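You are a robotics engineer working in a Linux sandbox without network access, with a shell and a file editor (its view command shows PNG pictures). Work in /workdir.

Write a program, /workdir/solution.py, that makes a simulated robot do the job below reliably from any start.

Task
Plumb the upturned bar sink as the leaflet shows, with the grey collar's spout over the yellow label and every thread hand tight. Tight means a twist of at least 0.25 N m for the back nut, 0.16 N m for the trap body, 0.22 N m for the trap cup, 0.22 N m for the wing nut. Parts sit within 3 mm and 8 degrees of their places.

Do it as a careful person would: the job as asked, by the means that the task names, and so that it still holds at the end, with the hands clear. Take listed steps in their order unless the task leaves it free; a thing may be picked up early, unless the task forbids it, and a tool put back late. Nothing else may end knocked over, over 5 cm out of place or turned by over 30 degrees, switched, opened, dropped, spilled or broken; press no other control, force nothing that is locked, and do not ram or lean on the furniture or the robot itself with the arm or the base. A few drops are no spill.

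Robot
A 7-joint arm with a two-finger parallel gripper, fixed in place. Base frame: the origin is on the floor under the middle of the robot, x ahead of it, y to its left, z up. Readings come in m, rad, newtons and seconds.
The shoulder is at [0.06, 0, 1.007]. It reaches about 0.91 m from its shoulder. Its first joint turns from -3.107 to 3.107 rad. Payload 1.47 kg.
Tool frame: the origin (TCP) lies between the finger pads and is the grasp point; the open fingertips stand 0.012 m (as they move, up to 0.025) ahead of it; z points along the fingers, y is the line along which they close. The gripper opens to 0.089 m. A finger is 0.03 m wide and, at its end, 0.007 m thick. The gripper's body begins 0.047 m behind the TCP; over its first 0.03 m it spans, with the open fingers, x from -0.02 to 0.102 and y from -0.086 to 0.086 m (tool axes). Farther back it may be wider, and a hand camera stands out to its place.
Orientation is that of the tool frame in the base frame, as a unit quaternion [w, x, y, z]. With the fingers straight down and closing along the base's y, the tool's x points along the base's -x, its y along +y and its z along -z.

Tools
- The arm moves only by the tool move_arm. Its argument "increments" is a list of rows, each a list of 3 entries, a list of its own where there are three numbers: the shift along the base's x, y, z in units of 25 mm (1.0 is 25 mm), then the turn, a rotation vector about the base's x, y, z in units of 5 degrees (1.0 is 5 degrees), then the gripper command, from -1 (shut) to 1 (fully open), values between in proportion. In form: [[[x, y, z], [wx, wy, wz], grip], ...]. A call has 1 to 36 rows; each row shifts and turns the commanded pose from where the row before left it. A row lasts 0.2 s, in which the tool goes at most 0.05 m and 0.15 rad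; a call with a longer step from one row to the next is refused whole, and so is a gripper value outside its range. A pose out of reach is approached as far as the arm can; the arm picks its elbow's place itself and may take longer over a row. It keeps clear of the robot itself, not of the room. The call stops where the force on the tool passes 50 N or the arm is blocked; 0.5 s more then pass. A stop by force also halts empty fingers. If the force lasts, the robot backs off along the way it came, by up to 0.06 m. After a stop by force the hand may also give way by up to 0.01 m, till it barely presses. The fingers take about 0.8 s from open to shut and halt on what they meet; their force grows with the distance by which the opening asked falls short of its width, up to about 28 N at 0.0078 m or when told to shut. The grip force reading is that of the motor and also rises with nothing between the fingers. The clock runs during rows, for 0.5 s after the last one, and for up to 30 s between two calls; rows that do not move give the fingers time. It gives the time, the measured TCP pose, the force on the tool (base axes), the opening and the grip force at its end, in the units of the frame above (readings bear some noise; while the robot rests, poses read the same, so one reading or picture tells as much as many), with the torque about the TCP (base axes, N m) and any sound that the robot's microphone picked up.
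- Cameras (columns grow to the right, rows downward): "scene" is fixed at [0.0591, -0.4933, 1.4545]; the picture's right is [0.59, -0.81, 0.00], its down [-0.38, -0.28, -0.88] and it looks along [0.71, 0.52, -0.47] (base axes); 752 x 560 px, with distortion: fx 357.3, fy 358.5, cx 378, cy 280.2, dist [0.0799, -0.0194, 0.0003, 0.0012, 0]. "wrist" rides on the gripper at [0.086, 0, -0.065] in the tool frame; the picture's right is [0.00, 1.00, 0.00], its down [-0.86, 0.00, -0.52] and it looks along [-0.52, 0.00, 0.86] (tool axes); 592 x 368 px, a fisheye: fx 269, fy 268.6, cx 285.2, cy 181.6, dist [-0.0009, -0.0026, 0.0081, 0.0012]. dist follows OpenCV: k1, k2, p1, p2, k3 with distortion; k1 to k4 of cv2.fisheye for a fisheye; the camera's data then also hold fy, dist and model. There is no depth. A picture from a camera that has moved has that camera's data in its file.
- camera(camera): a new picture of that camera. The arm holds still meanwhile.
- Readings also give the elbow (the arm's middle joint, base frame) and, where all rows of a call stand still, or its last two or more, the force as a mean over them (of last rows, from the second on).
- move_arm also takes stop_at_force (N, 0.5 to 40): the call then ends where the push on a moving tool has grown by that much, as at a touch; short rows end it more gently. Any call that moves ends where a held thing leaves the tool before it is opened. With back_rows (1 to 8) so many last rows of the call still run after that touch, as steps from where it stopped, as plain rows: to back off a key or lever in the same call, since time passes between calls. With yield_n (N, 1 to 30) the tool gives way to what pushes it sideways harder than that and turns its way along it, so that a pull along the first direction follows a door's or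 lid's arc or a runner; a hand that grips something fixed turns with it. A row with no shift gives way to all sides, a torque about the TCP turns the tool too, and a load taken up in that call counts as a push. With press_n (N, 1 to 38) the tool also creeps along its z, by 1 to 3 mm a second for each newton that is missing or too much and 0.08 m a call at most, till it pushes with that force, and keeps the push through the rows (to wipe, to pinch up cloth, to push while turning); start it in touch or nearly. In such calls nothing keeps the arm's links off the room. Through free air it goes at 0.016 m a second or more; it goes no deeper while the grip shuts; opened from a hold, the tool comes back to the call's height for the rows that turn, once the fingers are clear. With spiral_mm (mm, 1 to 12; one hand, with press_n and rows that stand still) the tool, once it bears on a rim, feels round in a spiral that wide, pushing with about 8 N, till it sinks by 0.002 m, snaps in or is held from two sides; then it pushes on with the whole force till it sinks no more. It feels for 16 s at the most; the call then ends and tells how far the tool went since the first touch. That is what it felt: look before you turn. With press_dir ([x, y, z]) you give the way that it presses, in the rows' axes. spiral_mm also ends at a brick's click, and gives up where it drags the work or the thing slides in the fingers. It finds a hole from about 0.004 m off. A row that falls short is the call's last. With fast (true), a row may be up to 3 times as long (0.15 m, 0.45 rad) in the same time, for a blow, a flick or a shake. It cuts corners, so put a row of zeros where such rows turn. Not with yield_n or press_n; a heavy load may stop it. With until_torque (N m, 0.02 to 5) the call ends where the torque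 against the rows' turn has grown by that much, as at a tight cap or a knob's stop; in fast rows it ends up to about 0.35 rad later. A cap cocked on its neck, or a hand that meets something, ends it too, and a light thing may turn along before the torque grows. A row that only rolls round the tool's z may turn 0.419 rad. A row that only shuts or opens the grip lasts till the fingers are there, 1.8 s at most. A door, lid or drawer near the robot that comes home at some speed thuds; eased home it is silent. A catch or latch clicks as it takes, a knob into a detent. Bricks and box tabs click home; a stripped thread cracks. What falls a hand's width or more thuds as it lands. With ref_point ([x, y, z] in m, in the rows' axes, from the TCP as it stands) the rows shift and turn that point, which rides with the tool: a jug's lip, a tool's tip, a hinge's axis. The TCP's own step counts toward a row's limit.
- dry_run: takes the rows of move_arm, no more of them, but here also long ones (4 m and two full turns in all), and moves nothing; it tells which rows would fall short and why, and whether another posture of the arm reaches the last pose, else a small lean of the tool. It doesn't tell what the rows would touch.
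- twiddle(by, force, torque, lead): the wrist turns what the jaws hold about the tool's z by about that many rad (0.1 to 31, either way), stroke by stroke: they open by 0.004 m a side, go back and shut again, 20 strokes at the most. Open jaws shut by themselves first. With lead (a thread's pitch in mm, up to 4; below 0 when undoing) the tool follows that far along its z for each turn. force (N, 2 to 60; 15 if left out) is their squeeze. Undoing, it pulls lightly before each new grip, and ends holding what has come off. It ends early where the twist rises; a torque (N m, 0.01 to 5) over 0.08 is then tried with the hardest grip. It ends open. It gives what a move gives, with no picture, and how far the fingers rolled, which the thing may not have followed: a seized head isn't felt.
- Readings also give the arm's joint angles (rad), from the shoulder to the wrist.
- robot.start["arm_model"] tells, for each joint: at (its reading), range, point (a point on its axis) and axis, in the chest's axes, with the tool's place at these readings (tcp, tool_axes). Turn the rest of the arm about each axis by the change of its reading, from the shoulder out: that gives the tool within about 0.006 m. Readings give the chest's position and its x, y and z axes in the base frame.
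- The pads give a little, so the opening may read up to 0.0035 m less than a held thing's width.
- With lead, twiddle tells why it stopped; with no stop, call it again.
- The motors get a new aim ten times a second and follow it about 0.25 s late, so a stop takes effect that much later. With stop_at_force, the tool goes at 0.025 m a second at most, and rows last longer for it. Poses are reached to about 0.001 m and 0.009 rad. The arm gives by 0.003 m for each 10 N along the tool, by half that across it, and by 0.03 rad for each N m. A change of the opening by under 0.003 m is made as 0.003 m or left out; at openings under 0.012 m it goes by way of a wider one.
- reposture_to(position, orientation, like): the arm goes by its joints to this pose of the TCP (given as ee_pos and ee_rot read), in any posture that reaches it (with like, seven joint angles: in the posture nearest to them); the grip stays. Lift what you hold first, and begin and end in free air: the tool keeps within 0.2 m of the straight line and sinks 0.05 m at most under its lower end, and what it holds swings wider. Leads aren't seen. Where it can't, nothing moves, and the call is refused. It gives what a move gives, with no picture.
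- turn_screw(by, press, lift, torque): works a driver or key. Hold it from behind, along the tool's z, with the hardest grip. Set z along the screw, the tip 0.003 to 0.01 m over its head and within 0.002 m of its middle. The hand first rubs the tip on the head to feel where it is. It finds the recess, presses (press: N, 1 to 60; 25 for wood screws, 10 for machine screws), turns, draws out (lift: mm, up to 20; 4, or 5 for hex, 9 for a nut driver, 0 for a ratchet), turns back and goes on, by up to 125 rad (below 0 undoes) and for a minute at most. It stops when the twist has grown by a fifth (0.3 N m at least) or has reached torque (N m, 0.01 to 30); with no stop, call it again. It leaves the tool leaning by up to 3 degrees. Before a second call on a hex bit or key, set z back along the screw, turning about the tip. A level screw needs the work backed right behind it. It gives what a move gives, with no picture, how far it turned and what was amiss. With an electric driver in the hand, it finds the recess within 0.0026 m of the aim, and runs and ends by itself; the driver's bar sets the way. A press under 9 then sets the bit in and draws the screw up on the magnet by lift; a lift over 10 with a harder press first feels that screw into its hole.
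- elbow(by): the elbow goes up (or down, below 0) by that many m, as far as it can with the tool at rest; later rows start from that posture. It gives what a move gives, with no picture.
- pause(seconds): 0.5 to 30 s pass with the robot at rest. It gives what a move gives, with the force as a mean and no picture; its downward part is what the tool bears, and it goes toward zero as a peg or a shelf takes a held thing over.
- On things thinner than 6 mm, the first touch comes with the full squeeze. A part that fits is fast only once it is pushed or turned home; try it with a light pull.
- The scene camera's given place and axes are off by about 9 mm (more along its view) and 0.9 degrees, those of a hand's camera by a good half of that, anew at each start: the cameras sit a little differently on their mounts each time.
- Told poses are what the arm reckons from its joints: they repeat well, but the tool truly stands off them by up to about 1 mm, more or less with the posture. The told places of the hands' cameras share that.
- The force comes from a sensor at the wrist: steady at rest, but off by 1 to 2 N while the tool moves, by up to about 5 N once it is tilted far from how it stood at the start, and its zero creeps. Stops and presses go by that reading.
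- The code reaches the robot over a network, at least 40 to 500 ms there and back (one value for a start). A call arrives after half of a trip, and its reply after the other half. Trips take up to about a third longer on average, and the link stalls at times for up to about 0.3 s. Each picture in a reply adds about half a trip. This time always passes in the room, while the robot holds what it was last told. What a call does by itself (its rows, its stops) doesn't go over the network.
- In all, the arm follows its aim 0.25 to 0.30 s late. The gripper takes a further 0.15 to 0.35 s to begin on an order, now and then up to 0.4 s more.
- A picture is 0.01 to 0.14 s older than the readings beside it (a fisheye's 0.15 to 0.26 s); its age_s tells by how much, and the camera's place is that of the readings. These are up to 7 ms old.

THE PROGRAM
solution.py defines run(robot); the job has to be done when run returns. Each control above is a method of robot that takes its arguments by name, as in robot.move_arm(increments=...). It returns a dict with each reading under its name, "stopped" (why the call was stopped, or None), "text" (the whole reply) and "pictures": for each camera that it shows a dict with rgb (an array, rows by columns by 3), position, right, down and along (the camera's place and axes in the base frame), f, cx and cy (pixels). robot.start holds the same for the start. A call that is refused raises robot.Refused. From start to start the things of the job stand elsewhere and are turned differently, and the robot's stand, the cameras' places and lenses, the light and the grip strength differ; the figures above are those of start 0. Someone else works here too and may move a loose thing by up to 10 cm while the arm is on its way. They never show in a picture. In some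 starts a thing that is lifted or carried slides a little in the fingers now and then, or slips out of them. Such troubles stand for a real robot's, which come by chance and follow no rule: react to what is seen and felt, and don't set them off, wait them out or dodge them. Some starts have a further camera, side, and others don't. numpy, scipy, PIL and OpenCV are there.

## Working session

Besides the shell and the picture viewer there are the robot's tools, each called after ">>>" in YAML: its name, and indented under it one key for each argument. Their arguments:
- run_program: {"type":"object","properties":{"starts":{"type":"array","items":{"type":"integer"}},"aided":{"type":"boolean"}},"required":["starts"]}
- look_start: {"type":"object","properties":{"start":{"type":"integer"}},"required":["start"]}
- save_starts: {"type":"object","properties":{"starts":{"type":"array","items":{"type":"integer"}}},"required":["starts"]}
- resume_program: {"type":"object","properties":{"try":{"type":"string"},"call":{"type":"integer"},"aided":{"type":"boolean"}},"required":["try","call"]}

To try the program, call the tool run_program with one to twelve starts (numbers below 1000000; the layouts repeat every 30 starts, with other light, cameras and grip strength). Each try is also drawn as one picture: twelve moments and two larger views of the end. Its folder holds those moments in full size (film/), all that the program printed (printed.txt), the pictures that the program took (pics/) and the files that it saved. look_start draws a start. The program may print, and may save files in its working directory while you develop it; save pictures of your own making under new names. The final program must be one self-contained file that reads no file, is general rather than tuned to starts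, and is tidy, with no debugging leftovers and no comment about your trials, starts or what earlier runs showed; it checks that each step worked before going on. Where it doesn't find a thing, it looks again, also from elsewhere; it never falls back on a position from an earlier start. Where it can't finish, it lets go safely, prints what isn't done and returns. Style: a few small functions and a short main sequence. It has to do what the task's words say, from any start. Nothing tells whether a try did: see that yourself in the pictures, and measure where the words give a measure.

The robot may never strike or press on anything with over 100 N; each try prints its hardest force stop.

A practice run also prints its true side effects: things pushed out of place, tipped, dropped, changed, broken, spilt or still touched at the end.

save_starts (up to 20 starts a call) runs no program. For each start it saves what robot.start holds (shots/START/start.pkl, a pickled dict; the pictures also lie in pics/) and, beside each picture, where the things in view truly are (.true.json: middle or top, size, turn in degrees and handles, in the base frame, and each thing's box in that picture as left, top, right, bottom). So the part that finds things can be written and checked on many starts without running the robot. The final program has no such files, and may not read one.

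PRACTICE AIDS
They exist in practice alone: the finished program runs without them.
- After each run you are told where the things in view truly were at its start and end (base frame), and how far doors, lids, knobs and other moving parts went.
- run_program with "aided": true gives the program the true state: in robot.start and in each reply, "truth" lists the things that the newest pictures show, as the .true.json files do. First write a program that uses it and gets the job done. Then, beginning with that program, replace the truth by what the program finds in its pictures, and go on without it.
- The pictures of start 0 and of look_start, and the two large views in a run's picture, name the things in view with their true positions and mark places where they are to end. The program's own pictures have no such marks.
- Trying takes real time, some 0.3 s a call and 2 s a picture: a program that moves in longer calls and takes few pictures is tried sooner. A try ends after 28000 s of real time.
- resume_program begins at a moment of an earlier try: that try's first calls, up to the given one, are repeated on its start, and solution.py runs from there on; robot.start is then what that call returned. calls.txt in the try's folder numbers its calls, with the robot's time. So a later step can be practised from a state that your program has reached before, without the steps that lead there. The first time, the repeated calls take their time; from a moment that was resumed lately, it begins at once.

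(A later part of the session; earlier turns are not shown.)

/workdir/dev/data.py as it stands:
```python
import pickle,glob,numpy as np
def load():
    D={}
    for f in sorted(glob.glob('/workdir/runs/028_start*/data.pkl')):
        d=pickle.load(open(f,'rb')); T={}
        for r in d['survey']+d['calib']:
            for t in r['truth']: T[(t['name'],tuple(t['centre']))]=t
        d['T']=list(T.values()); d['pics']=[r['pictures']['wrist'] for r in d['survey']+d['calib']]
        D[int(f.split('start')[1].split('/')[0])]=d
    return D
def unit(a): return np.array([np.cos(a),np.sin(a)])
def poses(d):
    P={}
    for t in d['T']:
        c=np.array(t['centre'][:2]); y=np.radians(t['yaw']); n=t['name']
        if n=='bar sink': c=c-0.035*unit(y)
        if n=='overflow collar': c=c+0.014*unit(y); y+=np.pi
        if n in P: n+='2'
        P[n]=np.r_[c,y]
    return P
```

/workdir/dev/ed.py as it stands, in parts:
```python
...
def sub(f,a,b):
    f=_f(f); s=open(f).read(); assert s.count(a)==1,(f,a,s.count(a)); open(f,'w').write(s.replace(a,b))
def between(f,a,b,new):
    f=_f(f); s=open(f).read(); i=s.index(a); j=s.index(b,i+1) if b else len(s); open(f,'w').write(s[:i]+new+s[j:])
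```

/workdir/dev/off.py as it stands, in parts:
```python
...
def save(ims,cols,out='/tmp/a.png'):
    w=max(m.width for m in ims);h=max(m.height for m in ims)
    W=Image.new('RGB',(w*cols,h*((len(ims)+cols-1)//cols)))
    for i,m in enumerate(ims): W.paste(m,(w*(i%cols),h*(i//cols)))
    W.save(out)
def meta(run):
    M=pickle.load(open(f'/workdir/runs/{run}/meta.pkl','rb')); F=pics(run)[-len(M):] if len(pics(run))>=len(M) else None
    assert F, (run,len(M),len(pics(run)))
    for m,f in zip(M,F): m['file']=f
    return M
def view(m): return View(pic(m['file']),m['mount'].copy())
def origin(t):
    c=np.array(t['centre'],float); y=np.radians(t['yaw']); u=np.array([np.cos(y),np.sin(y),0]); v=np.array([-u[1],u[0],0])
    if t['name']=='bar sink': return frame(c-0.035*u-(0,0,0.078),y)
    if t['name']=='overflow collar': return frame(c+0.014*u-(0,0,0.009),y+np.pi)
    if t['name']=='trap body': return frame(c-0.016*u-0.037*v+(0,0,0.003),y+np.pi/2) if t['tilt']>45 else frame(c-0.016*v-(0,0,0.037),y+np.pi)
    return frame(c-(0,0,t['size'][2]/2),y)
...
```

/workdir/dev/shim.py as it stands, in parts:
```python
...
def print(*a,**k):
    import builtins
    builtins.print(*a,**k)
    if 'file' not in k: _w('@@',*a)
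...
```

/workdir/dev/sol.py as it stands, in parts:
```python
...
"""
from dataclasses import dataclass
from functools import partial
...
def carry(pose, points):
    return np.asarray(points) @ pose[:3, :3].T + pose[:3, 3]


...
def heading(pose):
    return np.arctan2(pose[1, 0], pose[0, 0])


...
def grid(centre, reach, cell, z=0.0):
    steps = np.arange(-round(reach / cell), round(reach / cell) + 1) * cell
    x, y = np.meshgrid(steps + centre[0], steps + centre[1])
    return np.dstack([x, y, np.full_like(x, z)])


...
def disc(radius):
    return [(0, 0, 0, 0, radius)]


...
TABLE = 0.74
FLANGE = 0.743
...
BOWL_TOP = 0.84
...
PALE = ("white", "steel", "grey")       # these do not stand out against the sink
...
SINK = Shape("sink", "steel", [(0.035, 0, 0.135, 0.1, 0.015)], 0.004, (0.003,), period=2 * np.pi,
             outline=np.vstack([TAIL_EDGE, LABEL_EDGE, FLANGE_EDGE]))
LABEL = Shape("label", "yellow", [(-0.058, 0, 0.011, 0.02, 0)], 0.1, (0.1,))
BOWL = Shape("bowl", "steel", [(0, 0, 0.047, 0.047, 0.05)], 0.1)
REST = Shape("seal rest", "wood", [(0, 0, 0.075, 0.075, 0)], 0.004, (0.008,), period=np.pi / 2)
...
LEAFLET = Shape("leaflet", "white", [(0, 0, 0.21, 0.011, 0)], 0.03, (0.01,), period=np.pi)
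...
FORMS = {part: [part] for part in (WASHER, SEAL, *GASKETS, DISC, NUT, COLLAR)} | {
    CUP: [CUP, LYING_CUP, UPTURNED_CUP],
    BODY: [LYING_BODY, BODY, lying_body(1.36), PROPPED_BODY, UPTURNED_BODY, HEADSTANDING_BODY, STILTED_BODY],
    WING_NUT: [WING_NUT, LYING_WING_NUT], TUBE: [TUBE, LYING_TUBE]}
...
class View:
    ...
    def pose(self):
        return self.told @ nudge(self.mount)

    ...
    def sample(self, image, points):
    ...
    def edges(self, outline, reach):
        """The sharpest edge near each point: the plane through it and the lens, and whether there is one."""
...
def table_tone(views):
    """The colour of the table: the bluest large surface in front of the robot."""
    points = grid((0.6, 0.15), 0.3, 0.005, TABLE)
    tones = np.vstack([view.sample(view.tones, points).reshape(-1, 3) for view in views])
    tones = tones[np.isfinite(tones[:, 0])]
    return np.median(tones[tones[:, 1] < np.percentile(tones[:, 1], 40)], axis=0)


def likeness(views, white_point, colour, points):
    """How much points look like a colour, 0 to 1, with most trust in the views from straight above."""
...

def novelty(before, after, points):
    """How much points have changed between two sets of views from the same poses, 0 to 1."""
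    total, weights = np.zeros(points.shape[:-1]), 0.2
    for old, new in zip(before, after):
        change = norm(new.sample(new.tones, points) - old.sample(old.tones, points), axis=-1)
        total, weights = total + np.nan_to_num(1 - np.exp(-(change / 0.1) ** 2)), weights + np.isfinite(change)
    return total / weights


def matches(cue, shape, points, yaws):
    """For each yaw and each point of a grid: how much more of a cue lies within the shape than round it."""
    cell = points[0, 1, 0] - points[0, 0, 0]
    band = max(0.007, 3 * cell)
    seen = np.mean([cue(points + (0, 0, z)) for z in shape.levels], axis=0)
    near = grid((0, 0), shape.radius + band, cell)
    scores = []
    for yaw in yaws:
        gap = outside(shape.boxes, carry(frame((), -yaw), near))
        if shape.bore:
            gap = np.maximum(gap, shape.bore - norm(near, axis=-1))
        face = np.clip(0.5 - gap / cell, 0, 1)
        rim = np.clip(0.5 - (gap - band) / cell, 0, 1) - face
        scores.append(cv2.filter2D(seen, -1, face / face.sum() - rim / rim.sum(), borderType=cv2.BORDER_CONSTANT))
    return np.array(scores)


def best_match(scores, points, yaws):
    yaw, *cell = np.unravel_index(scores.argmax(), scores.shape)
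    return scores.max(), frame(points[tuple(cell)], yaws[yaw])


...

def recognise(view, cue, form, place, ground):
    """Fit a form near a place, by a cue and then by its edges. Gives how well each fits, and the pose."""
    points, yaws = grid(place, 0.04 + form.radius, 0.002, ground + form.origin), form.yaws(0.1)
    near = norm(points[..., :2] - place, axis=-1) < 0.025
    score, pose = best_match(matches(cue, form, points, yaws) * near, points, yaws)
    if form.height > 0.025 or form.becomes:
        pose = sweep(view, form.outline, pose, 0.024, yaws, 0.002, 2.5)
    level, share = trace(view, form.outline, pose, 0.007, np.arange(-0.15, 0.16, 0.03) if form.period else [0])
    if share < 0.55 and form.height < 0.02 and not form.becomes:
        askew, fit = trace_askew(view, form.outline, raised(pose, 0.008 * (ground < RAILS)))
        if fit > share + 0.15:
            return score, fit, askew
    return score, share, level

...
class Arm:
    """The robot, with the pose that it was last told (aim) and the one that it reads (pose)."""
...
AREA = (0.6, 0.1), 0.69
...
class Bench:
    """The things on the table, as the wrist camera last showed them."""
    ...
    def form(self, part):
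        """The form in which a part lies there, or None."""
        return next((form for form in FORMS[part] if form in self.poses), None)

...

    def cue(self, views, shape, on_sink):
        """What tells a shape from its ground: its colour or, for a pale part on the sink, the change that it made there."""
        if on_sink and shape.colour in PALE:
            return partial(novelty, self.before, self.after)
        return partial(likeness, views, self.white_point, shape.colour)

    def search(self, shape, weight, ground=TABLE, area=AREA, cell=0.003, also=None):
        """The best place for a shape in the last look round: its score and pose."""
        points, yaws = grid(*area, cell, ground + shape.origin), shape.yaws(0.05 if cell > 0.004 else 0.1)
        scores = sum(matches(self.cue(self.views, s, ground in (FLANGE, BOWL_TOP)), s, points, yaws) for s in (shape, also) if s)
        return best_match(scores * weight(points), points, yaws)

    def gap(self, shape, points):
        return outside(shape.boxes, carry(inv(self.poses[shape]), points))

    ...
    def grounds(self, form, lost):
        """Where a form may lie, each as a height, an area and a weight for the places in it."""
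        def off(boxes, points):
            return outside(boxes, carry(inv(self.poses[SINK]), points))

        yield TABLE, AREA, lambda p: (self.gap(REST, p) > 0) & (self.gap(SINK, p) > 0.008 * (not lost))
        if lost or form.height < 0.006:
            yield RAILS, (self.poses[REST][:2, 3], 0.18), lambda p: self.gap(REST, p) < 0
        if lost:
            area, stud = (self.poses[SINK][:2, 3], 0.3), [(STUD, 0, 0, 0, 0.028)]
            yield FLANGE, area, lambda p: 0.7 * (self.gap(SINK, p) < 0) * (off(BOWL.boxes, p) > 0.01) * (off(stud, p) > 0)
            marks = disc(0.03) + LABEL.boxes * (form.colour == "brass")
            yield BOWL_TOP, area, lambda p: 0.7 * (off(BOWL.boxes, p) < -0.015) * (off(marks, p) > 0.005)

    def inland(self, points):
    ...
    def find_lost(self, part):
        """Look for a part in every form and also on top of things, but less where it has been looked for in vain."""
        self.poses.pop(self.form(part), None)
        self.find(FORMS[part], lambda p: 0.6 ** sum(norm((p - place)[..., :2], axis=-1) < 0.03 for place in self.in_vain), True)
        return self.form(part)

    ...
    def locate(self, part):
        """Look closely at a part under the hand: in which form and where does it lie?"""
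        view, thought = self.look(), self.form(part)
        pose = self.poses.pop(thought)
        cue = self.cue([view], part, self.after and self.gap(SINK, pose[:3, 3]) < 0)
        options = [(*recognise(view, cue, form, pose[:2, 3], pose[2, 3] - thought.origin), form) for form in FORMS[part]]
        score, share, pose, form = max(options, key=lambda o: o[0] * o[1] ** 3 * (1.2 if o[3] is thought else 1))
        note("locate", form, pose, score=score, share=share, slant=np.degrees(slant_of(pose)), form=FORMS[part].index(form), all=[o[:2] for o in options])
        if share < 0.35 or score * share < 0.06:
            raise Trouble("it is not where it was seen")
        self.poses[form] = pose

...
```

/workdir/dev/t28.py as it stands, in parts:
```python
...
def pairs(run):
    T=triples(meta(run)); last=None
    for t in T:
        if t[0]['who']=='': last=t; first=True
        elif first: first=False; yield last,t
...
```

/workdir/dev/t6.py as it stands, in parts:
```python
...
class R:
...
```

```bash
cd /workdir/dev; cat shim.py drops3.py off.py t28.py ed.py build.py; ls ../runs | tail -30
```

```text
import time as _time, traceback as _tb
_T={'meta':[], 'last':{}, 'n':0, 'things':[]}
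_log=open('log.txt','w')
def _w(*a):
    print(*a,file=_log); _log.flush()
def _truth(shape,pose):
    c=[t for t in _T['things'] if t['name'] in shape.name or shape.name in t['name']]
    if not c: return None
    t=min(c,key=lambda t:norm(np.array(t['centre'])-pose[:3,3]) if pose is not None else -t['centre'][2])
    return t
def _origin(t):
    c=np.array(t['centre'],float); y=np.radians(t['yaw']); u=np.array([np.cos(y),np.sin(y),0]); v=np.array([-u[1],u[0],0])
    if t['name']=='bar sink': return c-0.035*u-(0,0,0.078),y
    if t['name']=='overflow collar': return c+0.014*u-(0,0,0.009),y+np.pi
    if t['name']=='trap body': return (c-0.016*u-0.008*v,y+np.pi/2) if t['tilt']>45 else (c-0.016*v-(0,0,0.037),y+np.pi)
    return c-(0,0,t['size'][2]/2),y
def _form(k): return next((f.index(k) for f in FORMS.values() if k in f),0)
def note(tag,shape,pose,**k):
    s=f"## {tag} {shape.name} "+' '.join(f'{a}={np.round(b,2).tolist()}' for a,b in k.items())
    if tag=='fitted':
        _R.camera(camera='wrist') if _T['aided'] else None
        s+=' '+' | '.join(f"{t['name']} {t['centre']} {t['yaw']} {t['tilt']}" for t in _T['things'] if t['name'] in shape.name or t['name']=='bar sink')
        s+=f" t={_T.get('time')} n={_T['n']}"
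    elif tag not in('stroke','push'):
        t=_truth(shape,pose); s+=f" at {np.round(pose[:3,3],4)} yaw {np.degrees(heading(pose)):.1f}"
        if t:
            o,y=_origin(t); s+=f" ERR {np.round(1000*(pose[:3,3]-o),1)} {np.degrees(wrap(heading(pose)-y)):.1f} tilt {t['tilt']}"
    _w(s)
class _Spy:
    def __init__(s,r): s.r=r; s.start=r.start; s.Refused=r.Refused
    def __getattr__(s,name):
        def call(**k):
            who='>'.join(f.name for f in _tb.extract_stack()[:-1] if f.name in globals() and f.name not in('run','_run','fit','put_on','fetch','finish','_pick') or f.name in('travel','settle','survey','feel','grip','roll'))
            try: r=getattr(s.r,name)(**k)
            except s.Refused as e: _w('REFUSED',who,name,e); raise
            _T['n']+=1; _T['last']=r
            if name=='camera':
                _T['things']=r.get('truth',[]); _w(_T['n'],who,'camera')
                b=_T.get('bench'); h=b and b.held
                _T['meta'].append(dict(n=_T['n'],who=who,truth=_T['things'],mount=b and b.mount.copy(),pose=b and b.arm.pose.copy(),opening=b and b.arm.opening,white=b and b.white_point,
                    held=h and (h.part.name,_form(h.part),h.inside.copy()),poses=b and {(k.name,_form(k)):v.copy() for k,v in b.poses.items()}))
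                import pickle; pickle.dump(_T['meta'],open('meta.pkl','wb'))
                return r
            _T['time']=r['time']
            w,x,y,z=r['ee_rot']; R=Rotation.from_quat([x,y,z,w]).as_matrix()
            extra=[l for l in r['text'].split('\n') if l.split(':')[0] not in ('time','ee_pos','ee_rot','wrist_force','torque','opening','grip_force','joint angles','elbow','chest position','chest axes','mean force','stopped','joints allow a turn about the tool\'s z of') and l!=r['stopped']]
            _w(_T['n'],f"{r['time']}",who,name[:3],*[a for a in k if a in('press_n','spiral_mm')],r['ee_pos'],f"y{np.arctan2(R[1,0],R[0,0]):.2f} t{np.degrees(np.arccos(np.clip(-R[2,2],-1,1))):.0f} j{r['joint angles'][6]:.2f} F{r['wrist_force']} T{r['torque'][2]} o{r['opening']} g{r['grip_force']}",('STOP '+r['stopped'][:110]) if r['stopped'] else '',*extra)
            return r
        return call
_run=run
_init=Bench.__init__
def _i(s,arm): _init(s,arm); _T['bench']=s
Bench.__init__=_i
_pick=pick_up
def pick_up(bench,step):
    _pick(bench,step)
    if _T['aided']: _R.camera(camera='wrist'); note('took',bench.held.part,bench.arm.pose@bench.held.inside)
def print(*a,**k):
    import builtins
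    builtins.print(*a,**k)
    if 'file' not in k: _w('@@',*a)
def run(robot):
    global _R
    _R=_Spy(robot); _T['aided']='truth' in robot.start
    _run(_R)

_line_up=line_up; _dropped=set(); _rng=np.random.default_rng()
_ODDS={'clamp disc':.6,'overflow collar':.6,'back nut':.6,'trap body':.5,'dip tube':.7,'trap cup':.7}
def line_up(bench,step):
    hold=bench.held; arm=bench.arm
    if hold.part.name not in _dropped and _rng.random()<_ODDS.get(hold.part.name,0):
        _dropped.add(hold.part.name)
        for _ in range(200):
            p=carry(bench.poses[SINK],(_rng.uniform(-0.11,0.18),_rng.uniform(-0.11,0.11),0.125))
            tool=hold.tool(p,arm.bearing(p)+_rng.uniform(-1.5,1.5))
            if arm.reaches(tool) and bench.clearance(np.vstack([arm.balls(tool,hold.opening+0.004),hold.corners(tool)]))>0.004:
                bring(bench,tool)
                w=arm.width; arm.grip(hold.opening+0.004); arm.go(raised(arm.aim,0.04)); arm.grip(w)
                raise Trouble(f'INJECTED DROP at {np.round(carry(inv(bench.poses[SINK]),p),3)}')
    return _line_up(bench,step)
# offline access to the pictures of a run
import sys,glob,json,pickle,os
sys.path.insert(0,'/workdir/dev')
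from sol import *
import sol
from PIL import Image,ImageDraw
sol.note=lambda *a,**k:None
def pic(f):
    d=json.load(open(f[:-3]+'json')); d['rgb']=np.array(Image.open(f).convert('RGB')); return d
def pics(run): return [f for f in sorted(glob.glob(f'/workdir/runs/{run}/pics/*_wrist.png'),key=lambda f:int(os.path.basename(f).split('_')[0])) if '/000_' not in f]
def project(view,points):
    seen,l=carry(inv(view.pose),points),view.picture
    r=np.hypot(seen[...,0],seen[...,1])+1e-9; a=np.arctan2(r,seen[...,2]); s=a*np.polyval([*l['dist'][::-1],1.0],a**2)/r
    return np.c_[l['f']*s*seen[...,0]+l['cx'],l['fy']*s*seen[...,1]+l['cy']]
def draw(view,outs,crop=None,k=3,text='',size=200):
    px=[project(view,view.pose[:3,3]+view.rays(o[view.facing(o)])[0]) for o in outs]
    if crop is None:
        c=(px[0].min(0)+px[0].max(0))/2; crop=(int(c[0]-size/2),int(c[1]-size/2),int(c[0]+size/2),int(c[1]+size/2))
    m=Image.fromarray(view.picture['rgb']).crop(crop); m=m.resize((int(m.width*k),int(m.height*k)),Image.BICUBIC); d=ImageDraw.Draw(m)
    for p,c in zip(px,('red','lime','cyan','yellow')):
        for x,y in (p+0.5-crop[:2])*k: d.ellipse((x-1,y-1,x+1,y+1),fill=c)
    d.text((3,3),text,fill='yellow'); return m
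def save(ims,cols,out='/tmp/a.png'):
    w=max(m.width for m in ims);h=max(m.height for m in ims)
    W=Image.new('RGB',(w*cols,h*((len(ims)+cols-1)//cols)))
    for i,m in enumerate(ims): W.paste(m,(w*(i%cols),h*(i//cols)))
    W.save(out)
def meta(run):
    M=pickle.load(open(f'/workdir/runs/{run}/meta.pkl','rb')); F=pics(run)[-len(M):] if len(pics(run))>=len(M) else None
    assert F, (run,len(M),len(pics(run)))
    for m,f in zip(M,F): m['file']=f
    return M
def view(m): return View(pic(m['file']),m['mount'].copy())
def origin(t):
    c=np.array(t['centre'],float); y=np.radians(t['yaw']); u=np.array([np.cos(y),np.sin(y),0]); v=np.array([-u[1],u[0],0])
    if t['name']=='bar sink': return frame(c-0.035*u-(0,0,0.078),y)
    if t['name']=='overflow collar': return frame(c+0.014*u-(0,0,0.009),y+np.pi)
    if t['name']=='trap body': return frame(c-0.016*u-0.037*v+(0,0,0.003),y+np.pi/2) if t['tilt']>45 else frame(c-0.016*v-(0,0,0.037),y+np.pi)
    return frame(c-(0,0,t['size'][2]/2),y)
def true(m,name,near=None):
    c=[t for t in m['truth'] if t['name'] in name]
    if not c: return None,None
    t=min(c,key=lambda t:norm(np.array(t['centre'])-near) if near is not None else 0); return origin(t),t
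def part_of(held):
    name,lying,_=held
    return LYING_BODY if lying else BODY if name=='trap body' else next(p for p in SEARCH_ORDER if p.name==name)
# novelty maps of the first loss of a run
from off import *
def triples(M):
    out=[]; i=0
    while i<len(M)-2:
        if M[i+1]['n']==M[i]['n']+2 and M[i+2]['n']==M[i]['n']+4 and M[i]['who'] in('','survey'): out.append(M[i:i+3]); i+=3
        else: i+=1
    return out
def pairs(run):
    T=triples(meta(run)); last=None
    for t in T:
        if t[0]['who']=='': last=t; first=True
        elif first: first=False; yield last,t
if __name__=='__main__':
  rows=[]
  for run in sys.argv[1:]:
    for B,A in pairs(run):
        b,a=[view(m) for m in B],[view(m) for m in A]; S=A[0]['poses'][('sink',0)]
        ims=[Image.fromarray(v.picture['rgb']).resize((444,276)) for v in a]
        P=carry(S,grid((0.035,0),0.2,0.0015,0.01))
        ims.append(Image.fromarray(np.uint8(255*novelty(b,a,P))).convert('RGB')); ImageDraw.Draw(ims[0]).text((3,3),run+' '+str(A[0]['n']),fill='red')
        rows+=ims
  save(rows,4)
import glob
def _f(f): return glob.glob(f'/workdir/src/{f}*')[0] if not f.startswith(('src/','dev/')) else '/workdir/'+f
def sub(f,a,b):
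    f=_f(f); s=open(f).read(); assert s.count(a)==1,(f,a,s.count(a)); open(f,'w').write(s.replace(a,b))
def between(f,a,b,new):
    f=_f(f); s=open(f).read(); i=s.index(a); j=s.index(b,i+1) if b else len(s); open(f,'w').write(s[:i]+new+s[j:])
import glob,sys
s=''.join(open(f).read() for f in sorted(glob.glob('/workdir/src/[0-9]_*.py')))
open('/workdir/dev/sol.py','w').write(s)
if len(sys.argv)>1:
    for f in sys.argv[2:]: s+='\n\n'+open(f).read()
    open('/workdir/solution.py','w').write(s)
043_start242
043_start243
043_start244
043_start245
044_start301
044_start302
044_start303
044_start304
044_start305
044_start306
045_start247
045_start248
045_start249
045_start250
045_start251
045_start252
046_start253
046_start254
046_start255
046_start256
046_start257
046_start258
046_start259
046_start260
047_start261
047_start262
047_start263
047_start264
047_start265
047_start266
```

```bash
cd /workdir/dev; python3 build.py; cat > t29.py <<'EOF'
from t28 import *
def change(b,a,P):
    out=[]
    for old,new in zip(b,a):
        d=new.sample(new.tones,P)-old.sample(old.tones,P)
        d-=np.nanmedian(d,axis=(0,1))
        out.append(norm(d,axis=-1))
    return np.array(out)
rows=[]
for run in sys.argv[1:]:
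    for B,A in pairs(run):
        b,a=[view(m) for m in B],[view(m) for m in A]; S=A[0]['poses'][('sink',0)]
        P=carry(S,grid((0.035,0),0.19,0.0015,0.01))
        C=change(b,a,P)
        ims=[Image.fromarray(np.uint8(255*np.clip(np.nan_to_num(c)/0.5,0,1))).convert('RGB') for c in C]
        for s in (0.1,0.2):
            ims.append(Image.fromarray(np.uint8(255*np.nansum(1-np.exp(-(C/s)**2),0)/(0.2+np.isfinite(C).sum(0)))).convert('RGB'))
        ImageDraw.Draw(ims[0]).text((3,3),run+' '+str(A[0]['n']),fill='red')
        rows+=ims
save(rows,5)
print(len(rows)//5)
EOF
python3 t29.py 047_start261 047_start262 047_start266 047_start263 047_start265
```

```text
8
```

View /tmp/a.png

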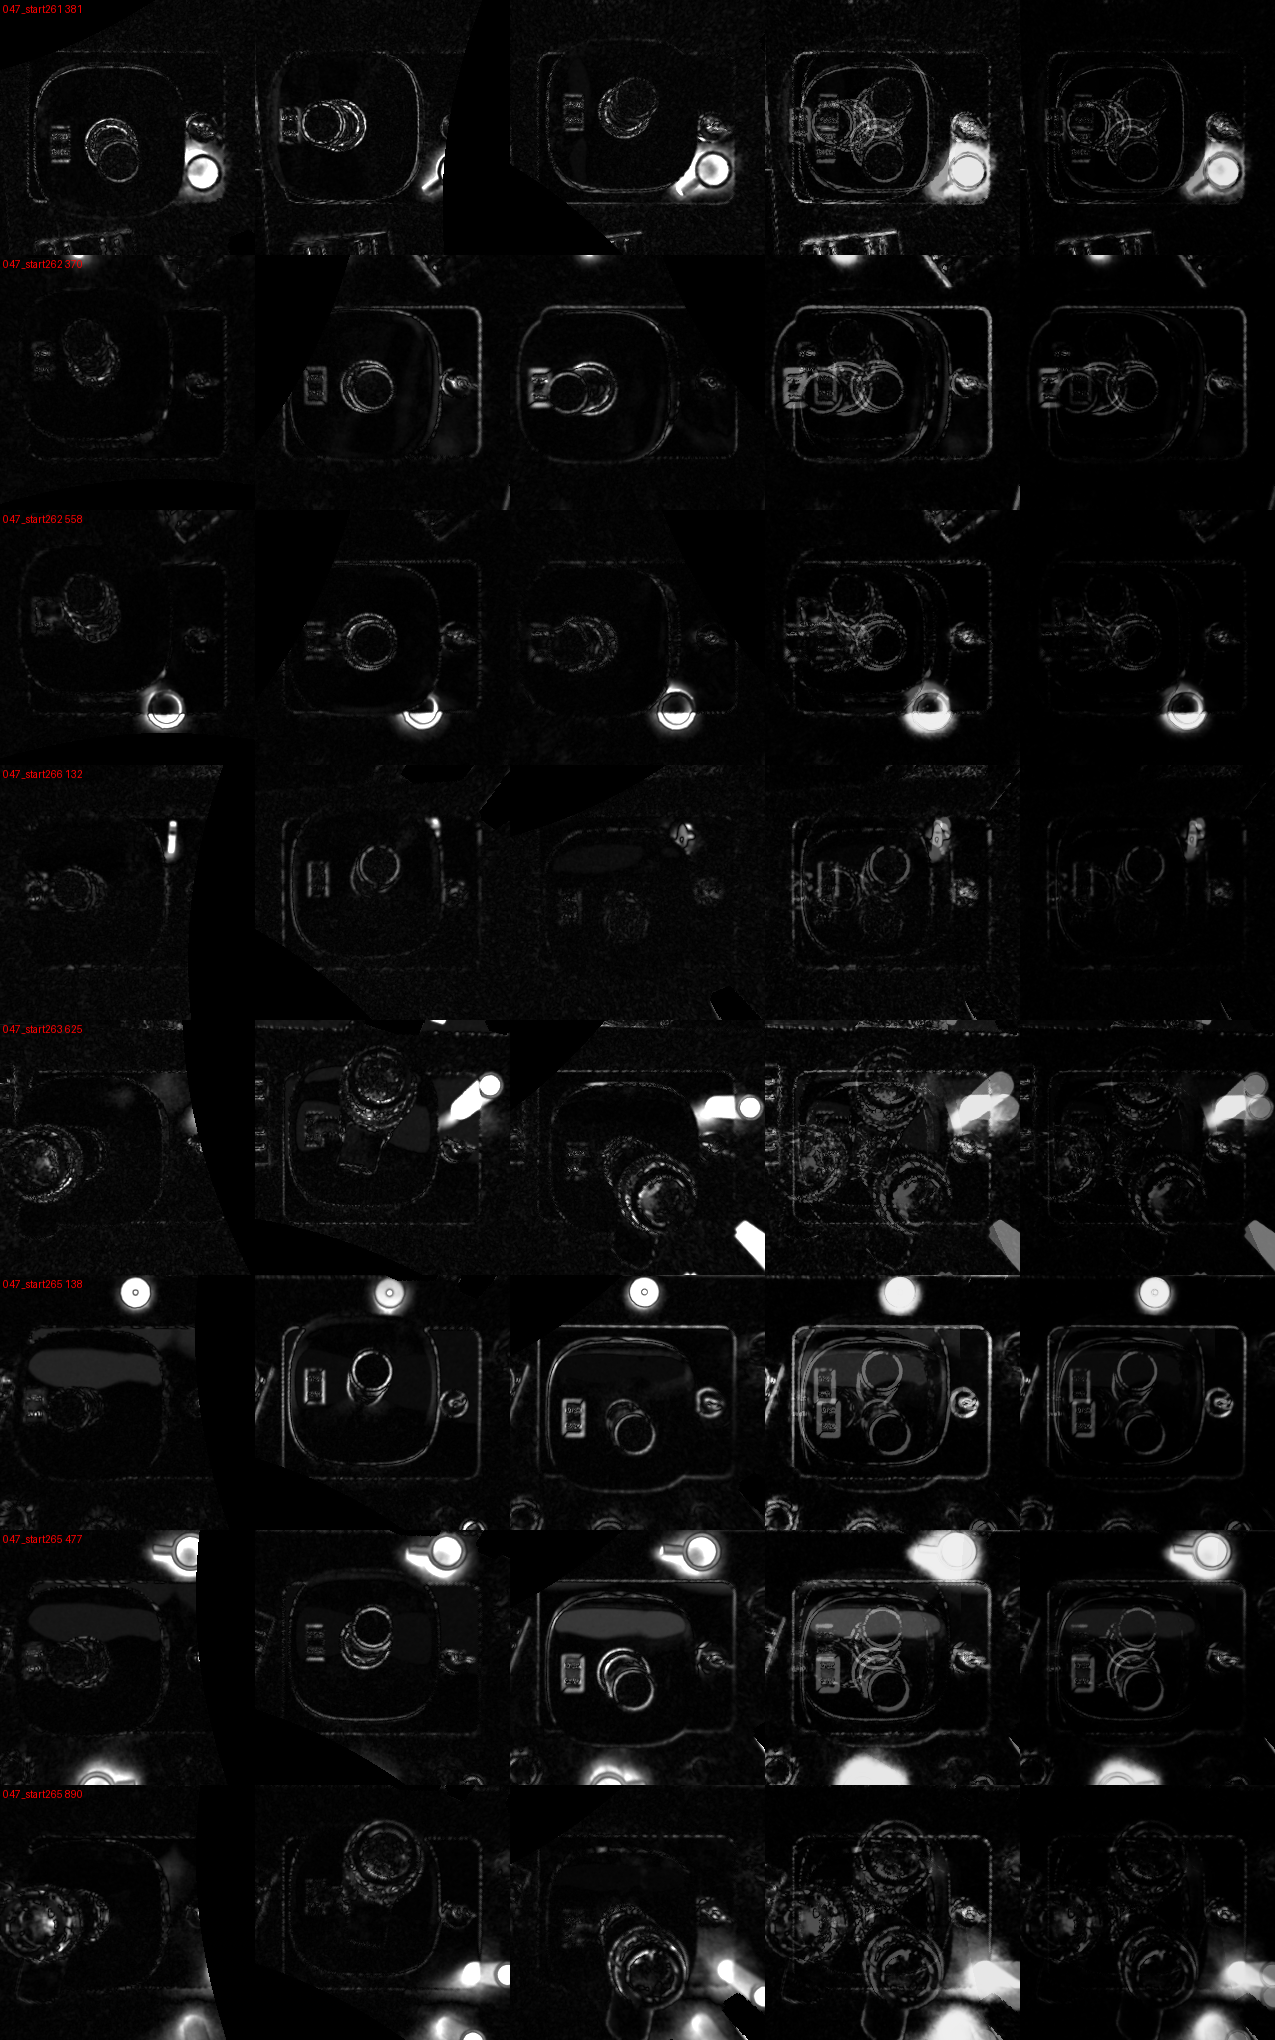

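```bash
cd /workdir/dev; cp -r ../src /tmp/src_047; cat > p.py <<'EOF'
from ed import *
sub('1_','from dataclasses import dataclass','from dataclasses import dataclass, replace')
between('2_','def novelty','def matches','''def novelty(before, after, points):
    """How much points have changed between two sets of views from the same poses, exposure aside, 0 to 1."""
    total, weights = np.zeros(points.shape[:-1]), 0.2
    for old, new in zip(before, after):
        exposure = np.nanmedian(new.tones - old.tones, axis=(0, 1))
        change = norm(new.sample(new.tones, points) - old.sample(old.tones, points) - exposure, axis=-1)
        total, weights = total + np.nan_to_num(1 - np.exp(-(change / 0.22) ** 2)), weights + np.isfinite(change)
    return total / weights


''')
sub('2_','''def recognise(view, cue, form, place, ground):
    """Fit a form near a place, by a cue and then by its edges. Gives how well each fits, and the pose."""''','''def recognise(view, match, form, place, ground):
    """Fit a form near a place, by its match with a cue and then by its edges. Gives how well each fits, and the pose."""''')
sub('2_','best_match(matches(cue, form, points, yaws) * near, points, yaws)','best_match(match(points, yaws) * near, points, yaws)')
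sub('2_','if form.height > 0.025 or form.becomes:','if form.height > 0.025 or form.becomes or ground in (FLANGE, BOWL_TOP):')
between('4_','    def cue(self','    def search','''    def matcher(self, views, shape, on_sink):
        """How a shape is told from its ground: by its colour or, if it is pale and on the sink, by the change it made."""
        if on_sink and shape.colour in PALE:
            return partial(matches, partial(novelty, self.before, self.after), replace(shape, bore=0))
        return partial(matches, partial(likeness, views, self.white_point, shape.colour), shape)

''')
sub('4_','sum(matches(self.cue(self.views, s, ground in (FLANGE, BOWL_TOP)), s, points, yaws) for s in (shape, also) if s)','sum(self.matcher(self.views, s, ground in (FLANGE, BOWL_TOP))(points, yaws) for s in (shape, also) if s)')
sub('4_','''        cue = self.cue([view], part, self.after and self.gap(SINK, pose[:3, 3]) < 0)
        options = [(*recognise(view, cue, form, pose[:2, 3], pose[2, 3] - thought.origin), form) for form in FORMS[part]]
''','''        on_sink, ground = self.after and self.gap(SINK, pose[:3, 3]) < 0.015, pose[2, 3] - thought.origin
        options = [(*recognise(view, self.matcher([view], form, on_sink), form, pose[:2, 3], ground), form) for form in FORMS[part]]
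''')
sub('4_','''            yield FLANGE, area, lambda p: 0.7 * (self.gap(SINK, p) < 0) * (off(BOWL.boxes, p) > 0.01) * (off(stud, p) > 0)
            marks = disc(0.03) + LABEL.boxes * (form.colour == "brass")
            yield BOWL_TOP, area, lambda p: 0.7 * (off(BOWL.boxes, p) < -0.015) * (off(marks, p) > 0.005)
''','''            trust, marks = 1.3 if form.colour in PALE else 0.7, disc(0.03) + LABEL.boxes * (form.colour == "brass")
            yield FLANGE, area, lambda p: trust * (self.gap(SINK, p) < 0.01) * (off(BOWL.boxes, p) > 0.005) * (off(stud, p) > 0)
            yield BOWL_TOP, area, lambda p: trust * (off(BOWL.boxes, p) < -0.015) * (off(marks, p) > 0.005)
''')
EOF
python3 p.py; python3 build.py; sed -n 1,40p t27.py; grep -n "INJECTED" ../runs/047_*/log.txt
```

```text
# rake planning, offline
from t6 import *
class A(Arm):
    def travel(s,g,h,w=None): s.aim=g; print('start',np.round(g[:3,3],3),np.round(np.degrees(np.arccos(-g[2,2]))),round(heading(g),2))
    def feel(s,g,f): s.aim=g; return False
    def go(s,g): print('end',np.round(s.aim[:3,3],3))
for s in (18,12,27):
    b=setup(s); b.arm.__class__=A
    del b.poses[WING_NUT], b.poses[DISC]
    for form,p in ((DISC,carry(b.poses[SINK],(0.108,0,0.003))),(WING_NUT,carry(b.poses[LYING_BODY],(0,0.04,-0.028))),(DISC,carry(b.poses[LEAFLET],(0,-0.04,0)))):
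        t=time.time(); print(s,form.name,np.round(p,3)); rake(b,form,p); print(round(time.time()-t,1))
../runs/047_start261/log.txt:436:@@ overflow collar: INJECTED DROP at [0.126 0.082 0.125]
../runs/047_start262/log.txt:655:@@ back nut: INJECTED DROP at [0.094 0.106 0.125]
../runs/047_start263/log.txt:747:@@ dip tube: INJECTED DROP at [ 0.157 -0.061  0.125]
../runs/047_start264/log.txt:415:@@ overflow collar: INJECTED DROP at [ 0.063 -0.07   0.125]
../runs/047_start265/log.txt:142:@@ clamp disc: INJECTED DROP at [ 0.031 -0.081  0.125]
../runs/047_start265/log.txt:565:@@ overflow collar: INJECTED DROP at [ 0.039 -0.06   0.125]
../runs/047_start265/log.txt:1063:@@ dip tube: INJECTED DROP at [0.177 0.088 0.125]
../runs/047_start266/log.txt:136:@@ clamp disc: INJECTED DROP at [ 0.112 -0.074  0.125]
```

```bash
cd /workdir/dev; cat t6.py; grep -n "survey\|locate\|@@" ../runs/047_start261/log.txt | sed -n 1,200p | grep -v "^[0-9]*:[0-9]" | sed -n '18,60p' | cut -c1-260
```

```text
# offline planner check on all layouts, from truth
import sys,pickle,time
from lay import things
from sol import *
import sol
sol.note=lambda *a,**k:None
from data import load,poses as dposes
LEAF={s%30:dposes(d)['waste leaflet'] for s,d in load().items()}
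def u2(a): return np.array([np.cos(a),np.sin(a)])
class R:
    def __init__(s,st): s.start=st
def setup(s):
    st=pickle.load(open(f'/workdir/shots/{s}/start.pkl','rb')); b=Bench(Arm(R(st))); g=0
    for t in things(s):
        c=np.array(t['centre'][:2]); y=np.radians(t['yaw']); n=t['name']
        if n=='bar sink': b.poses[SINK]=frame((*(c-0.035*u2(y)),TABLE),y)
        elif n=='overflow collar': b.poses[COLLAR]=frame((*(c+0.014*u2(y)),TABLE),y+np.pi)
        elif n=='trap body': b.poses[LYING_BODY]=frame((*(c-0.016*u2(y)-0.008*u2(y+np.pi/2)),TABLE+0.028),y+np.pi/2)
        elif n=='black gasket': b.poses[GASKETS[g]]=frame((*c,RAILS)); g+=1; rails=y
        elif n!='seal rest':
            p=next(p for p in FORMS if p.name==n); b.poses[p]=frame((*c,RAILS if p in(WASHER,SEAL) else TABLE),y*bool(p.period))
    b.poses[REST]=frame((*np.mean([b.poses[p][:2,3] for p in (SEAL,GASKETS[0],GASKETS[1])]+[b.poses[SEAL][:2,3]+0.076*u2(rails)],0),TABLE),rails)
    if s in LEAF: q=LEAF[s]; b.poses[LEAFLET]=frame((*(q[:2]-0.085*u2(q[2]+np.pi/2)),TABLE),q[2])
    else: b.poses[LEAFLET]=frame((0.95,0.2,TABLE),-np.pi/2)
    T=pickle.load(open('/workdir/dev/tables.pkl','rb'))
    if s in T: b.bare,b.poses[LEAFLET]=T[s]
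    else: b.bare=T[3][0]
    return b
if __name__=='__main__':
  print({k:np.round(v,2).tolist() for k,v in LEAF.items()})
  for s in map(int,sys.argv[1:]):
    b=setup(s); t=time.time(); o=[]
    for st in STEPS:
        p=b.form(st.part)
        if p is None: o.append('-'); continue
        try:
            h,tool=choose_hold(b,st,p)
            room=b.clearance(b.arm.balls(tool,h.opening),(p,REST))
            o.append(f"{p.name.split()[-1][:4]}{'' if h.final else '*'}{'W' if h.width<0.014 else ''}/{np.degrees(np.arccos(min(1,-tool[2,2]))):.0f}/{room*1000:.0f}")
            if h.final and p is st.part:
                a=approach(b,st,h); o[-1]+=f">{b.clearance(b.arm.balls(raised(a,0.005),h.opening),() if st.post else (SINK,))*1000:.0f}"
        except Trouble as e: o.append(p.name+' FAIL')
        del b.poses[p]; b.stack.append(([(st.post,0,0,0,st.part.radius)],st.seat+st.part.height))
    print(s,*o,round(time.time()-t),flush=True)
436:@@ overflow collar: INJECTED DROP at [0.126 0.082 0.125]
461:## survey red seal score=1.06 form=0 at [0.588 0.379 0.756] yaw 0.0 ERR [-1. -1.  0.] 93.0 tilt 0
462:## survey upper black gasket score=1.01 form=0 at [0.513 0.385 0.756] yaw 0.0 ERR [-0.   1.   0.5] 93.0 tilt 0
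463:## survey back nut score=1.0 form=0 at [0.687 0.385 0.74 ] yaw 0.0 ERR [-0.  0.  0.] 69.0 tilt 0
464:## survey trap cup score=1.03 form=0 at [ 0.627 -0.314  0.74 ] yaw 0.0 ERR [0.  1.  0.5] -64.0 tilt 0
465:## survey trap body score=1.17 form=0 at [ 0.588 -0.125  0.768] yaw -10.5 ERR [-0.9 -0.1  3. ] -0.5 tilt 90
466:## survey dip tube score=0.71 form=0 at [ 0.84  -0.116  0.74 ] yaw 0.0 ERR [-1.   1.   0.5] 134.0 tilt 0
475:## survey overflow collar score=0.25 form=0 at [ 0.864 -0.086  0.74 ] yaw -125.1 ERR [ 138.  -263.8   -4. ] 85.9 tilt 0
482:## locate overflow collar score=0.17 share=0.15 slant=0.0 form=0 all=[[0.17, 0.15]] at [ 0.8386 -0.0927  0.74  ] yaw -97.4 ERR [ 112.6 -270.5   -4. ] 113.6 tilt 0
483:## survey overflow collar score=0.24 form=0 at [ 0.855 -0.155  0.74 ] yaw 114.6 ERR [ 129.  -332.8   -4. ] -34.4 tilt 0
494:## locate overflow collar score=0.16 share=0.13 slant=0.0 form=0 all=[[0.16, 0.13]] at [ 0.8567 -0.1565  0.74  ] yaw 100.6 ERR [ 130.7 -334.3   -4. ] -48.4 tilt 0
495:## survey overflow collar score=0.24 form=0 at [ 0.882 -0.119  0.74 ] yaw 177.6 ERR [ 156.  -296.8   -4. ] 28.6 tilt 0
506:## locate overflow collar score=0.13 share=0.16 slant=0.0 form=0 all=[[0.13, 0.16]] at [ 0.8747 -0.101   0.74  ] yaw -169.5 ERR [ 148.7 -278.8   -4. ] 41.5 tilt 0
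507:## survey overflow collar score=0.22 form=0 at [ 0.834 -0.08   0.74 ] yaw -85.0 ERR [ 108.  -257.8   -4. ] 126.0 tilt 0
518:## locate overflow collar score=0.14 share=0.14 slant=0.0 form=0 all=[[0.14, 0.14]] at [ 0.8089 -0.0862  0.74  ] yaw -36.9 ERR [  82.9 -263.9   -4. ] 174.1 tilt 0
535:@@ overflow collar: it is not on its seat
559:## survey red seal score=1.15 form=0 at [0.588 0.379 0.756] yaw 0.0 ERR [-1. -1.  0.] 93.0 tilt 0
560:## survey upper black gasket score=0.99 form=0 at [0.513 0.382 0.756] yaw 0.0 ERR [-0.  -2.   0.5] 93.0 tilt 0
561:## survey back nut score=1.02 form=0 at [0.687 0.385 0.74 ] yaw 0.0 ERR [-0.  0.  0.] 69.0 tilt 0
562:## survey trap cup score=1.01 form=0 at [ 0.627 -0.317  0.74 ] yaw 0.0 ERR [ 0.  -2.   0.5] -64.0 tilt 0
563:## survey trap body score=1.14 form=0 at [ 0.588 -0.125  0.768] yaw -10.5 ERR [-0.9 -0.1  3. ] -0.5 tilt 90
564:## survey dip tube score=0.65 form=0 at [ 0.84  -0.116  0.74 ] yaw 0.0 ERR [-1.   1.   0.5] 134.0 tilt 0
573:## survey overflow collar score=0.21 form=0 at [ 0.804 -0.119  0.74 ] yaw 5.7 ERR [  78.  -296.8   -4. ] -143.3 tilt 0
580:## locate overflow collar score=0.37 share=0.36 slant=1.18 form=0 all=[[0.37, 0.36]] at [ 0.8167 -0.1174  0.7365] yaw -7.5 ERR [  90.7 -295.2   -7.5] -156.5 tilt 0
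591:## locate overflow collar score=0.38 share=0.22 slant=0.0 form=0 all=[[0.38, 0.22]] at [ 0.8132 -0.1113  0.7365] yaw -11.3 ERR [  87.2 -289.1   -7.5] -160.3 tilt 0
592:## survey overflow collar score=0.2 form=0 at [ 0.819 -0.146  0.74 ] yaw 51.6 ERR [  93.  -323.8   -4. ] -97.4 tilt 0
603:## locate overflow collar score=0.27 share=0.25 slant=0.0 form=0 all=[[0.27, 0.25]] at [ 0.822  -0.1201  0.74  ] yaw 13.8 ERR [  96.  -297.8   -4. ] -135.2 tilt 0
604:## survey overflow collar score=0.15 form=0 at [ 0.804 -0.089  0.74 ] yaw -39.1 ERR [  78.  -266.8   -4. ] 171.9 tilt 0
621:@@ overflow collar: it is not on its seat
644:## survey red seal score=1.14 form=0 at [0.588 0.379 0.756] yaw 0.0 ERR [-1. -1.  0.] 93.0 tilt 0
645:## survey upper black gasket score=1.01 form=0 at [0.513 0.385 0.756] yaw 0.0 ERR [-0.   1.   0.5] 93.0 tilt 0
646:## survey back nut score=1.02 form=0 at [0.687 0.385 0.74 ] yaw 0.0 ERR [-0.  0.  0.] 69.0 tilt 0
647:## survey trap cup score=1.11 form=0 at [ 0.627 -0.314  0.74 ] yaw 0.0 ERR [0.  1.  0.5] -64.0 tilt 0
648:## survey trap body score=1.22 form=0 at [ 0.588 -0.125  0.768] yaw -10.5 ERR [-0.9 -0.1  3. ] -0.5 tilt 90
649:## survey dip tube score=0.72 form=0 at [ 0.84  -0.116  0.74 ] yaw 0.0 ERR [-1.   1.   0.5] 134.0 tilt 0
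658:## survey overflow collar score=0.16 form=0 at [0.45  0.133 0.74 ] yaw 160.4 ERR [-276.   -44.8   -4. ] 11.4 tilt 0
662:## locate overflow collar score=0.24 share=0.18 slant=0.0 form=0 all=[[0.24, 0.18]] at [0.4519 0.1127 0.74  ] yaw 147.7 ERR [-274.1  -65.1   -4. ] -1.3 tilt 0
663:## survey overflow collar score=0.15 form=0 at [ 0.861 -0.149  0.74 ] yaw 120.3 ERR [ 135.  -326.8   -4. ] -28.7 tilt 0
671:## locate overflow collar score=0.15 share=0.21 slant=0.0 form=0 all=[[0.15, 0.21]] at [ 0.8387 -0.1287  0.74  ] yaw 94.8 ERR [ 112.7 -306.5   -4. ] -54.2 tilt 0
689:@@ overflow collar: it is not on its seat
```

```bash
cd /workdir/dev; cat > t30.py <<'EOF'
# find_lost on saved views
from t28 import *
from t6 import R
import time
def shape(k):
    n,f=k
    for s in (SINK,REST,LEAFLET):
        if s.name==n: return s
    return next(v for p,v in FORMS.items() if p.name==n)[f]
def rebuild(run,M,B,A):
    st=pickle.load(open('/workdir/shots/3/start.pkl','rb')); b=Bench(Arm(R(st)))
    i=next(i for i,m in enumerate(M) if m is A[0] or m['n']==A[0]['n'])
    b.mount=A[0]['mount'].copy(); b.views=[view(m) for m in M[i-7:i]]
    b.white_point, points = table_tone(b.views), grid(*AREA, 0.01, TABLE)
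    b.bare=points[cv2.erode(likeness(b.views, b.white_point, "table", points), np.ones((11, 11), np.uint8)) > 0.5]
    b.poses={shape(k):v.copy() for k,v in A[0]['poses'].items()}
    b.before,b.after=[view(m) for m in B],[view(m) for m in A]
    return b,i
if __name__=='__main__':
  for arg in sys.argv[1:]:
    run,n,name=arg.split(':'); M=meta(run); part=next(p for p in FORMS if name in p.name)
    B,A=next((B,A) for B,A in pairs(run) if A[0]['n']==int(n))
    b,i=rebuild(run,M,B,A)
    tr=[t for m in M[i-7:i+3] for t in m['truth'] if t['name']==part.name][-1]
    sol.note=lambda tag,f,p,**k: print(' ',tag,np.round(p[:3,3],3),round(np.degrees(heading(p))),k)
    print(arg,np.round(origin(tr)[:3,3],3),round(np.degrees(heading(origin(tr)))),tr['tilt'])
    for _ in range(3):
        f=b.find_lost(part)
        if not f: break
        if not b.in_vain:
            for v in b.after:
                keep=b.poses[f]; b.look=lambda: v
                try: b.locate(part)
                except Trouble as e: print('  ',e)
                b.poses.pop(b.form(part),None); b.poses[f]=keep
        b.in_vain.append(b.poses[f][:3,3])
EOF
python3 t30.py 047_start261:381:collar 047_start262:558:back 047_start266:132:disc 047_start263:625:tube 047_start265:138:disc 047_start265:477:collar 047_start265:890:tube 2>&1 | cut -c1-220
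```

```text
047_start261:381:collar [0.726 0.178 0.744] 149 0
  survey [0.726 0.167 0.743] 57 {'score': np.float64(0.46772612786937967), 'form': 0}
  locate [0.726 0.179 0.743] -102 {'score': np.float64(0.3468350675802167), 'share': np.float64(0.6828193832599119), 'slant': np.float64(0.0), 'form': 0, 'all': [(np.float64(0.3468350675802167), np.float64(0.682819383259
  locate [0.699 0.149 0.743] 125 {'score': np.float64(0.3468350675802167), 'share': np.float64(0.22110552763819097), 'slant': np.float64(0.0), 'form': 0, 'all': [(np.float64(0.3468350675802167), np.float64(0.221105527638
   it is not where it was seen
  locate [0.726 0.178 0.743] 157 {'score': np.float64(0.3468350675802167), 'share': np.float64(0.7522123893805309), 'slant': np.float64(0.0), 'form': 0, 'all': [(np.float64(0.3468350675802167), np.float64(0.7522123893805
  survey [0.729 0.197 0.743] -62 {'score': np.float64(0.3425619630519441), 'form': 0}
  survey [0.726 0.167 0.743] 57 {'score': np.float64(0.2806356767216278), 'form': 0}
047_start262:558:back [0.533 0.058 0.744] 133 0
  survey [0.528 0.041 0.743] 0 {'score': np.float64(0.4220022321299312), 'form': 0}
  locate [0.531 0.058 0.743] 0 {'score': np.float64(0.31778150246916476), 'share': np.float64(0.7638888888888888), 'slant': np.float64(0.0), 'form': 0, 'all': [(np.float64(0.31778150246916476), np.float64(0.7638888888888
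  locate [0.531 0.058 0.743] 0 {'score': np.float64(0.31778150246916476), 'share': np.float64(0.5705882352941176), 'slant': np.float64(0.0), 'form': 0, 'all': [(np.float64(0.31778150246916476), np.float64(0.5705882352941
  locate [0.531 0.057 0.743] 0 {'score': np.float64(0.31778150246916476), 'share': np.float64(0.7261904761904762), 'slant': np.float64(0.0), 'form': 0, 'all': [(np.float64(0.31778150246916476), np.float64(0.7261904761904
  survey [0.528 0.041 0.743] 0 {'score': np.float64(0.25320133927795874), 'form': 0}
  survey [0.528 0.041 0.743] 0 {'score': np.float64(0.15192080356677523), 'form': 0}
047_start266:132:disc [0.377 0.229 0.762] -172 90
  survey [0.282 0.028 0.74 ] 0 {'score': np.float64(0.29373096066367893), 'form': 0}
  locate [ 0.213 -0.041  0.74 ] 0 {'score': np.float64(0.0), 'share': np.float64(0.0), 'slant': np.float64(0.0), 'form': 0, 'all': [(np.float64(0.0), np.float64(0.0))]}
   it is not where it was seen
  locate [0.302 0.049 0.74 ] 0 {'score': np.float64(9.25185853854297e-18), 'share': np.float64(0.09770114942528736), 'slant': np.float64(0.0), 'form': 0, 'all': [(np.float64(9.25185853854297e-18), np.float64(0.0977011494
   it is not where it was seen
  locate [0.261 0.027 0.74 ] 0 {'score': np.float64(0.12124447734154256), 'share': np.float64(0.12138728323699421), 'slant': np.float64(0.0), 'form': 0, 'all': [(np.float64(0.12124447734154256), np.float64(0.121387283236
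   it is not where it was seen
  survey [0.368 0.22  0.743] 0 {'score': np.float64(0.19713229924168219), 'form': 0}
  survey [0.675 0.211 0.74 ] 0 {'score': np.float64(0.18451006966148914), 'form': 0}
047_start263:625:tube [ 0.449 -0.026  0.744] -162 0
  survey [ 0.455 -0.018  0.759] 52 {'score': np.float64(0.5949128366150898), 'form': 1}
  locate [0.476 0.006 0.759] 84 {'score': np.float64(0.4355839503746256), 'share': np.float64(0.33653846153846156), 'slant': np.float64(0.0), 'form': 1, 'all': [(np.float64(0.35143183056853056), np.float64(0.175)), (np.f
   it is not where it was seen
  locate [ 0.449 -0.027  0.743] 0 {'score': np.float64(0.35143183056853056), 'share': np.float64(0.9310344827586207), 'slant': np.float64(0.0), 'form': 0, 'all': [(np.float64(0.35143183056853056), np.float64(0.9310344827
  locate [ 0.449 -0.026  0.743] 0 {'score': np.float64(0.35143183056853056), 'share': np.float64(0.993103448275862), 'slant': np.float64(0.0), 'form': 0, 'all': [(np.float64(0.35143183056853056), np.float64(0.99310344827
  survey [ 0.437 -0.042  0.759] 52 {'score': np.float64(0.5060330921234418), 'form': 1}
  survey [ 0.455 -0.018  0.759] 52 {'score': np.float64(0.35694770196905384), 'form': 1}
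047_start265:138:disc [0.411 0.185 0.74 ] 148 180
  survey [0.411 0.184 0.74 ] 0 {'score': np.float64(0.579811160029348), 'form': 0}
  locate [0.412 0.184 0.74 ] 0 {'score': np.float64(0.520919867699099), 'share': np.float64(0.6488095238095238), 'slant': np.float64(0.0), 'form': 0, 'all': [(np.float64(0.520919867699099), np.float64(0.6488095238095238)
  locate [0.381 0.175 0.697] 2 {'score': np.float64(0.7188609237287396), 'share': np.float64(0.7421383647798742), 'slant': np.float64(20.83448058429953), 'form': 0, 'all': [(np.float64(0.7188609237287396), np.float64(0.7
  locate [0.41  0.184 0.74 ] 0 {'score': np.float64(0.6628480720208391), 'share': np.float64(0.6325301204819277), 'slant': np.float64(0.0), 'form': 0, 'all': [(np.float64(0.6628480720208391), np.float64(0.632530120481927
  survey [0.411 0.184 0.74 ] 0 {'score': np.float64(0.34788669601760874), 'form': 0}
  survey [0.411 0.184 0.74 ] 0 {'score': np.float64(0.20873201761056526), 'form': 0}
047_start265:477:collar [0.421 0.105 0.74 ] 93 180
  survey [0.42  0.103 0.74 ] 92 {'score': np.float64(0.38462189575969663), 'form': 0}
  locate [0.422 0.104 0.74 ] 93 {'score': np.float64(0.3979566585170978), 'share': np.float64(0.6017699115044248), 'slant': np.float64(0.0), 'form': 0, 'all': [(np.float64(0.3979566585170978), np.float64(0.60176991150442
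  locate [0.423 0.105 0.74 ] 81 {'score': np.float64(0.3418099771147063), 'share': np.float64(0.8), 'slant': np.float64(0.0), 'form': 0, 'all': [(np.float64(0.3418099771147063), np.float64(0.8))]}
  locate [0.421 0.106 0.74 ] 93 {'score': np.float64(0.4589588328084667), 'share': np.float64(0.834061135371179), 'slant': np.float64(0.0), 'form': 0, 'all': [(np.float64(0.4589588328084667), np.float64(0.834061135371179
  survey [0.454 0.12  0.743] 126 {'score': np.float64(0.2715463046375266), 'form': 0}
  survey [0.42  0.103 0.74 ] 92 {'score': np.float64(0.23077313745581796), 'form': 0}
047_start265:890:tube [0.665 0.054 0.744] -163 0
  survey [0.672 0.049 0.759] 120 {'score': np.float64(0.43320290473716017), 'form': 1}
  locate [0.664 0.042 0.759] -99 {'score': np.float64(0.3072938789632834), 'share': np.float64(0.38839285714285715), 'slant': np.float64(0.0), 'form': 1, 'all': [(np.float64(0.28528213844126243), np.float64(0.12949640287
  locate [0.666 0.053 0.743] 0 {'score': np.float64(0.28528213844126243), 'share': np.float64(0.7847222222222222), 'slant': np.float64(0.0), 'form': 0, 'all': [(np.float64(0.28528213844126243), np.float64(0.7847222222222
  locate [0.676 0.037 0.759] 122 {'score': np.float64(0.3072938789632834), 'share': np.float64(0.47297297297297297), 'slant': np.float64(0.0), 'form': 1, 'all': [(np.float64(0.28528213844126243), np.float64(0.48965517241
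  survey [0.675 0.079 0.759] 52 {'score': np.float64(0.2908256142592207), 'form': 1}
  survey [0.672 0.049 0.759] 120 {'score': np.float64(0.2599217428422961), 'form': 1}
```

```bash
cd /workdir; python3 dev/build.py x dev/shim.py dev/drops3.py
```

```text
(no output)
```

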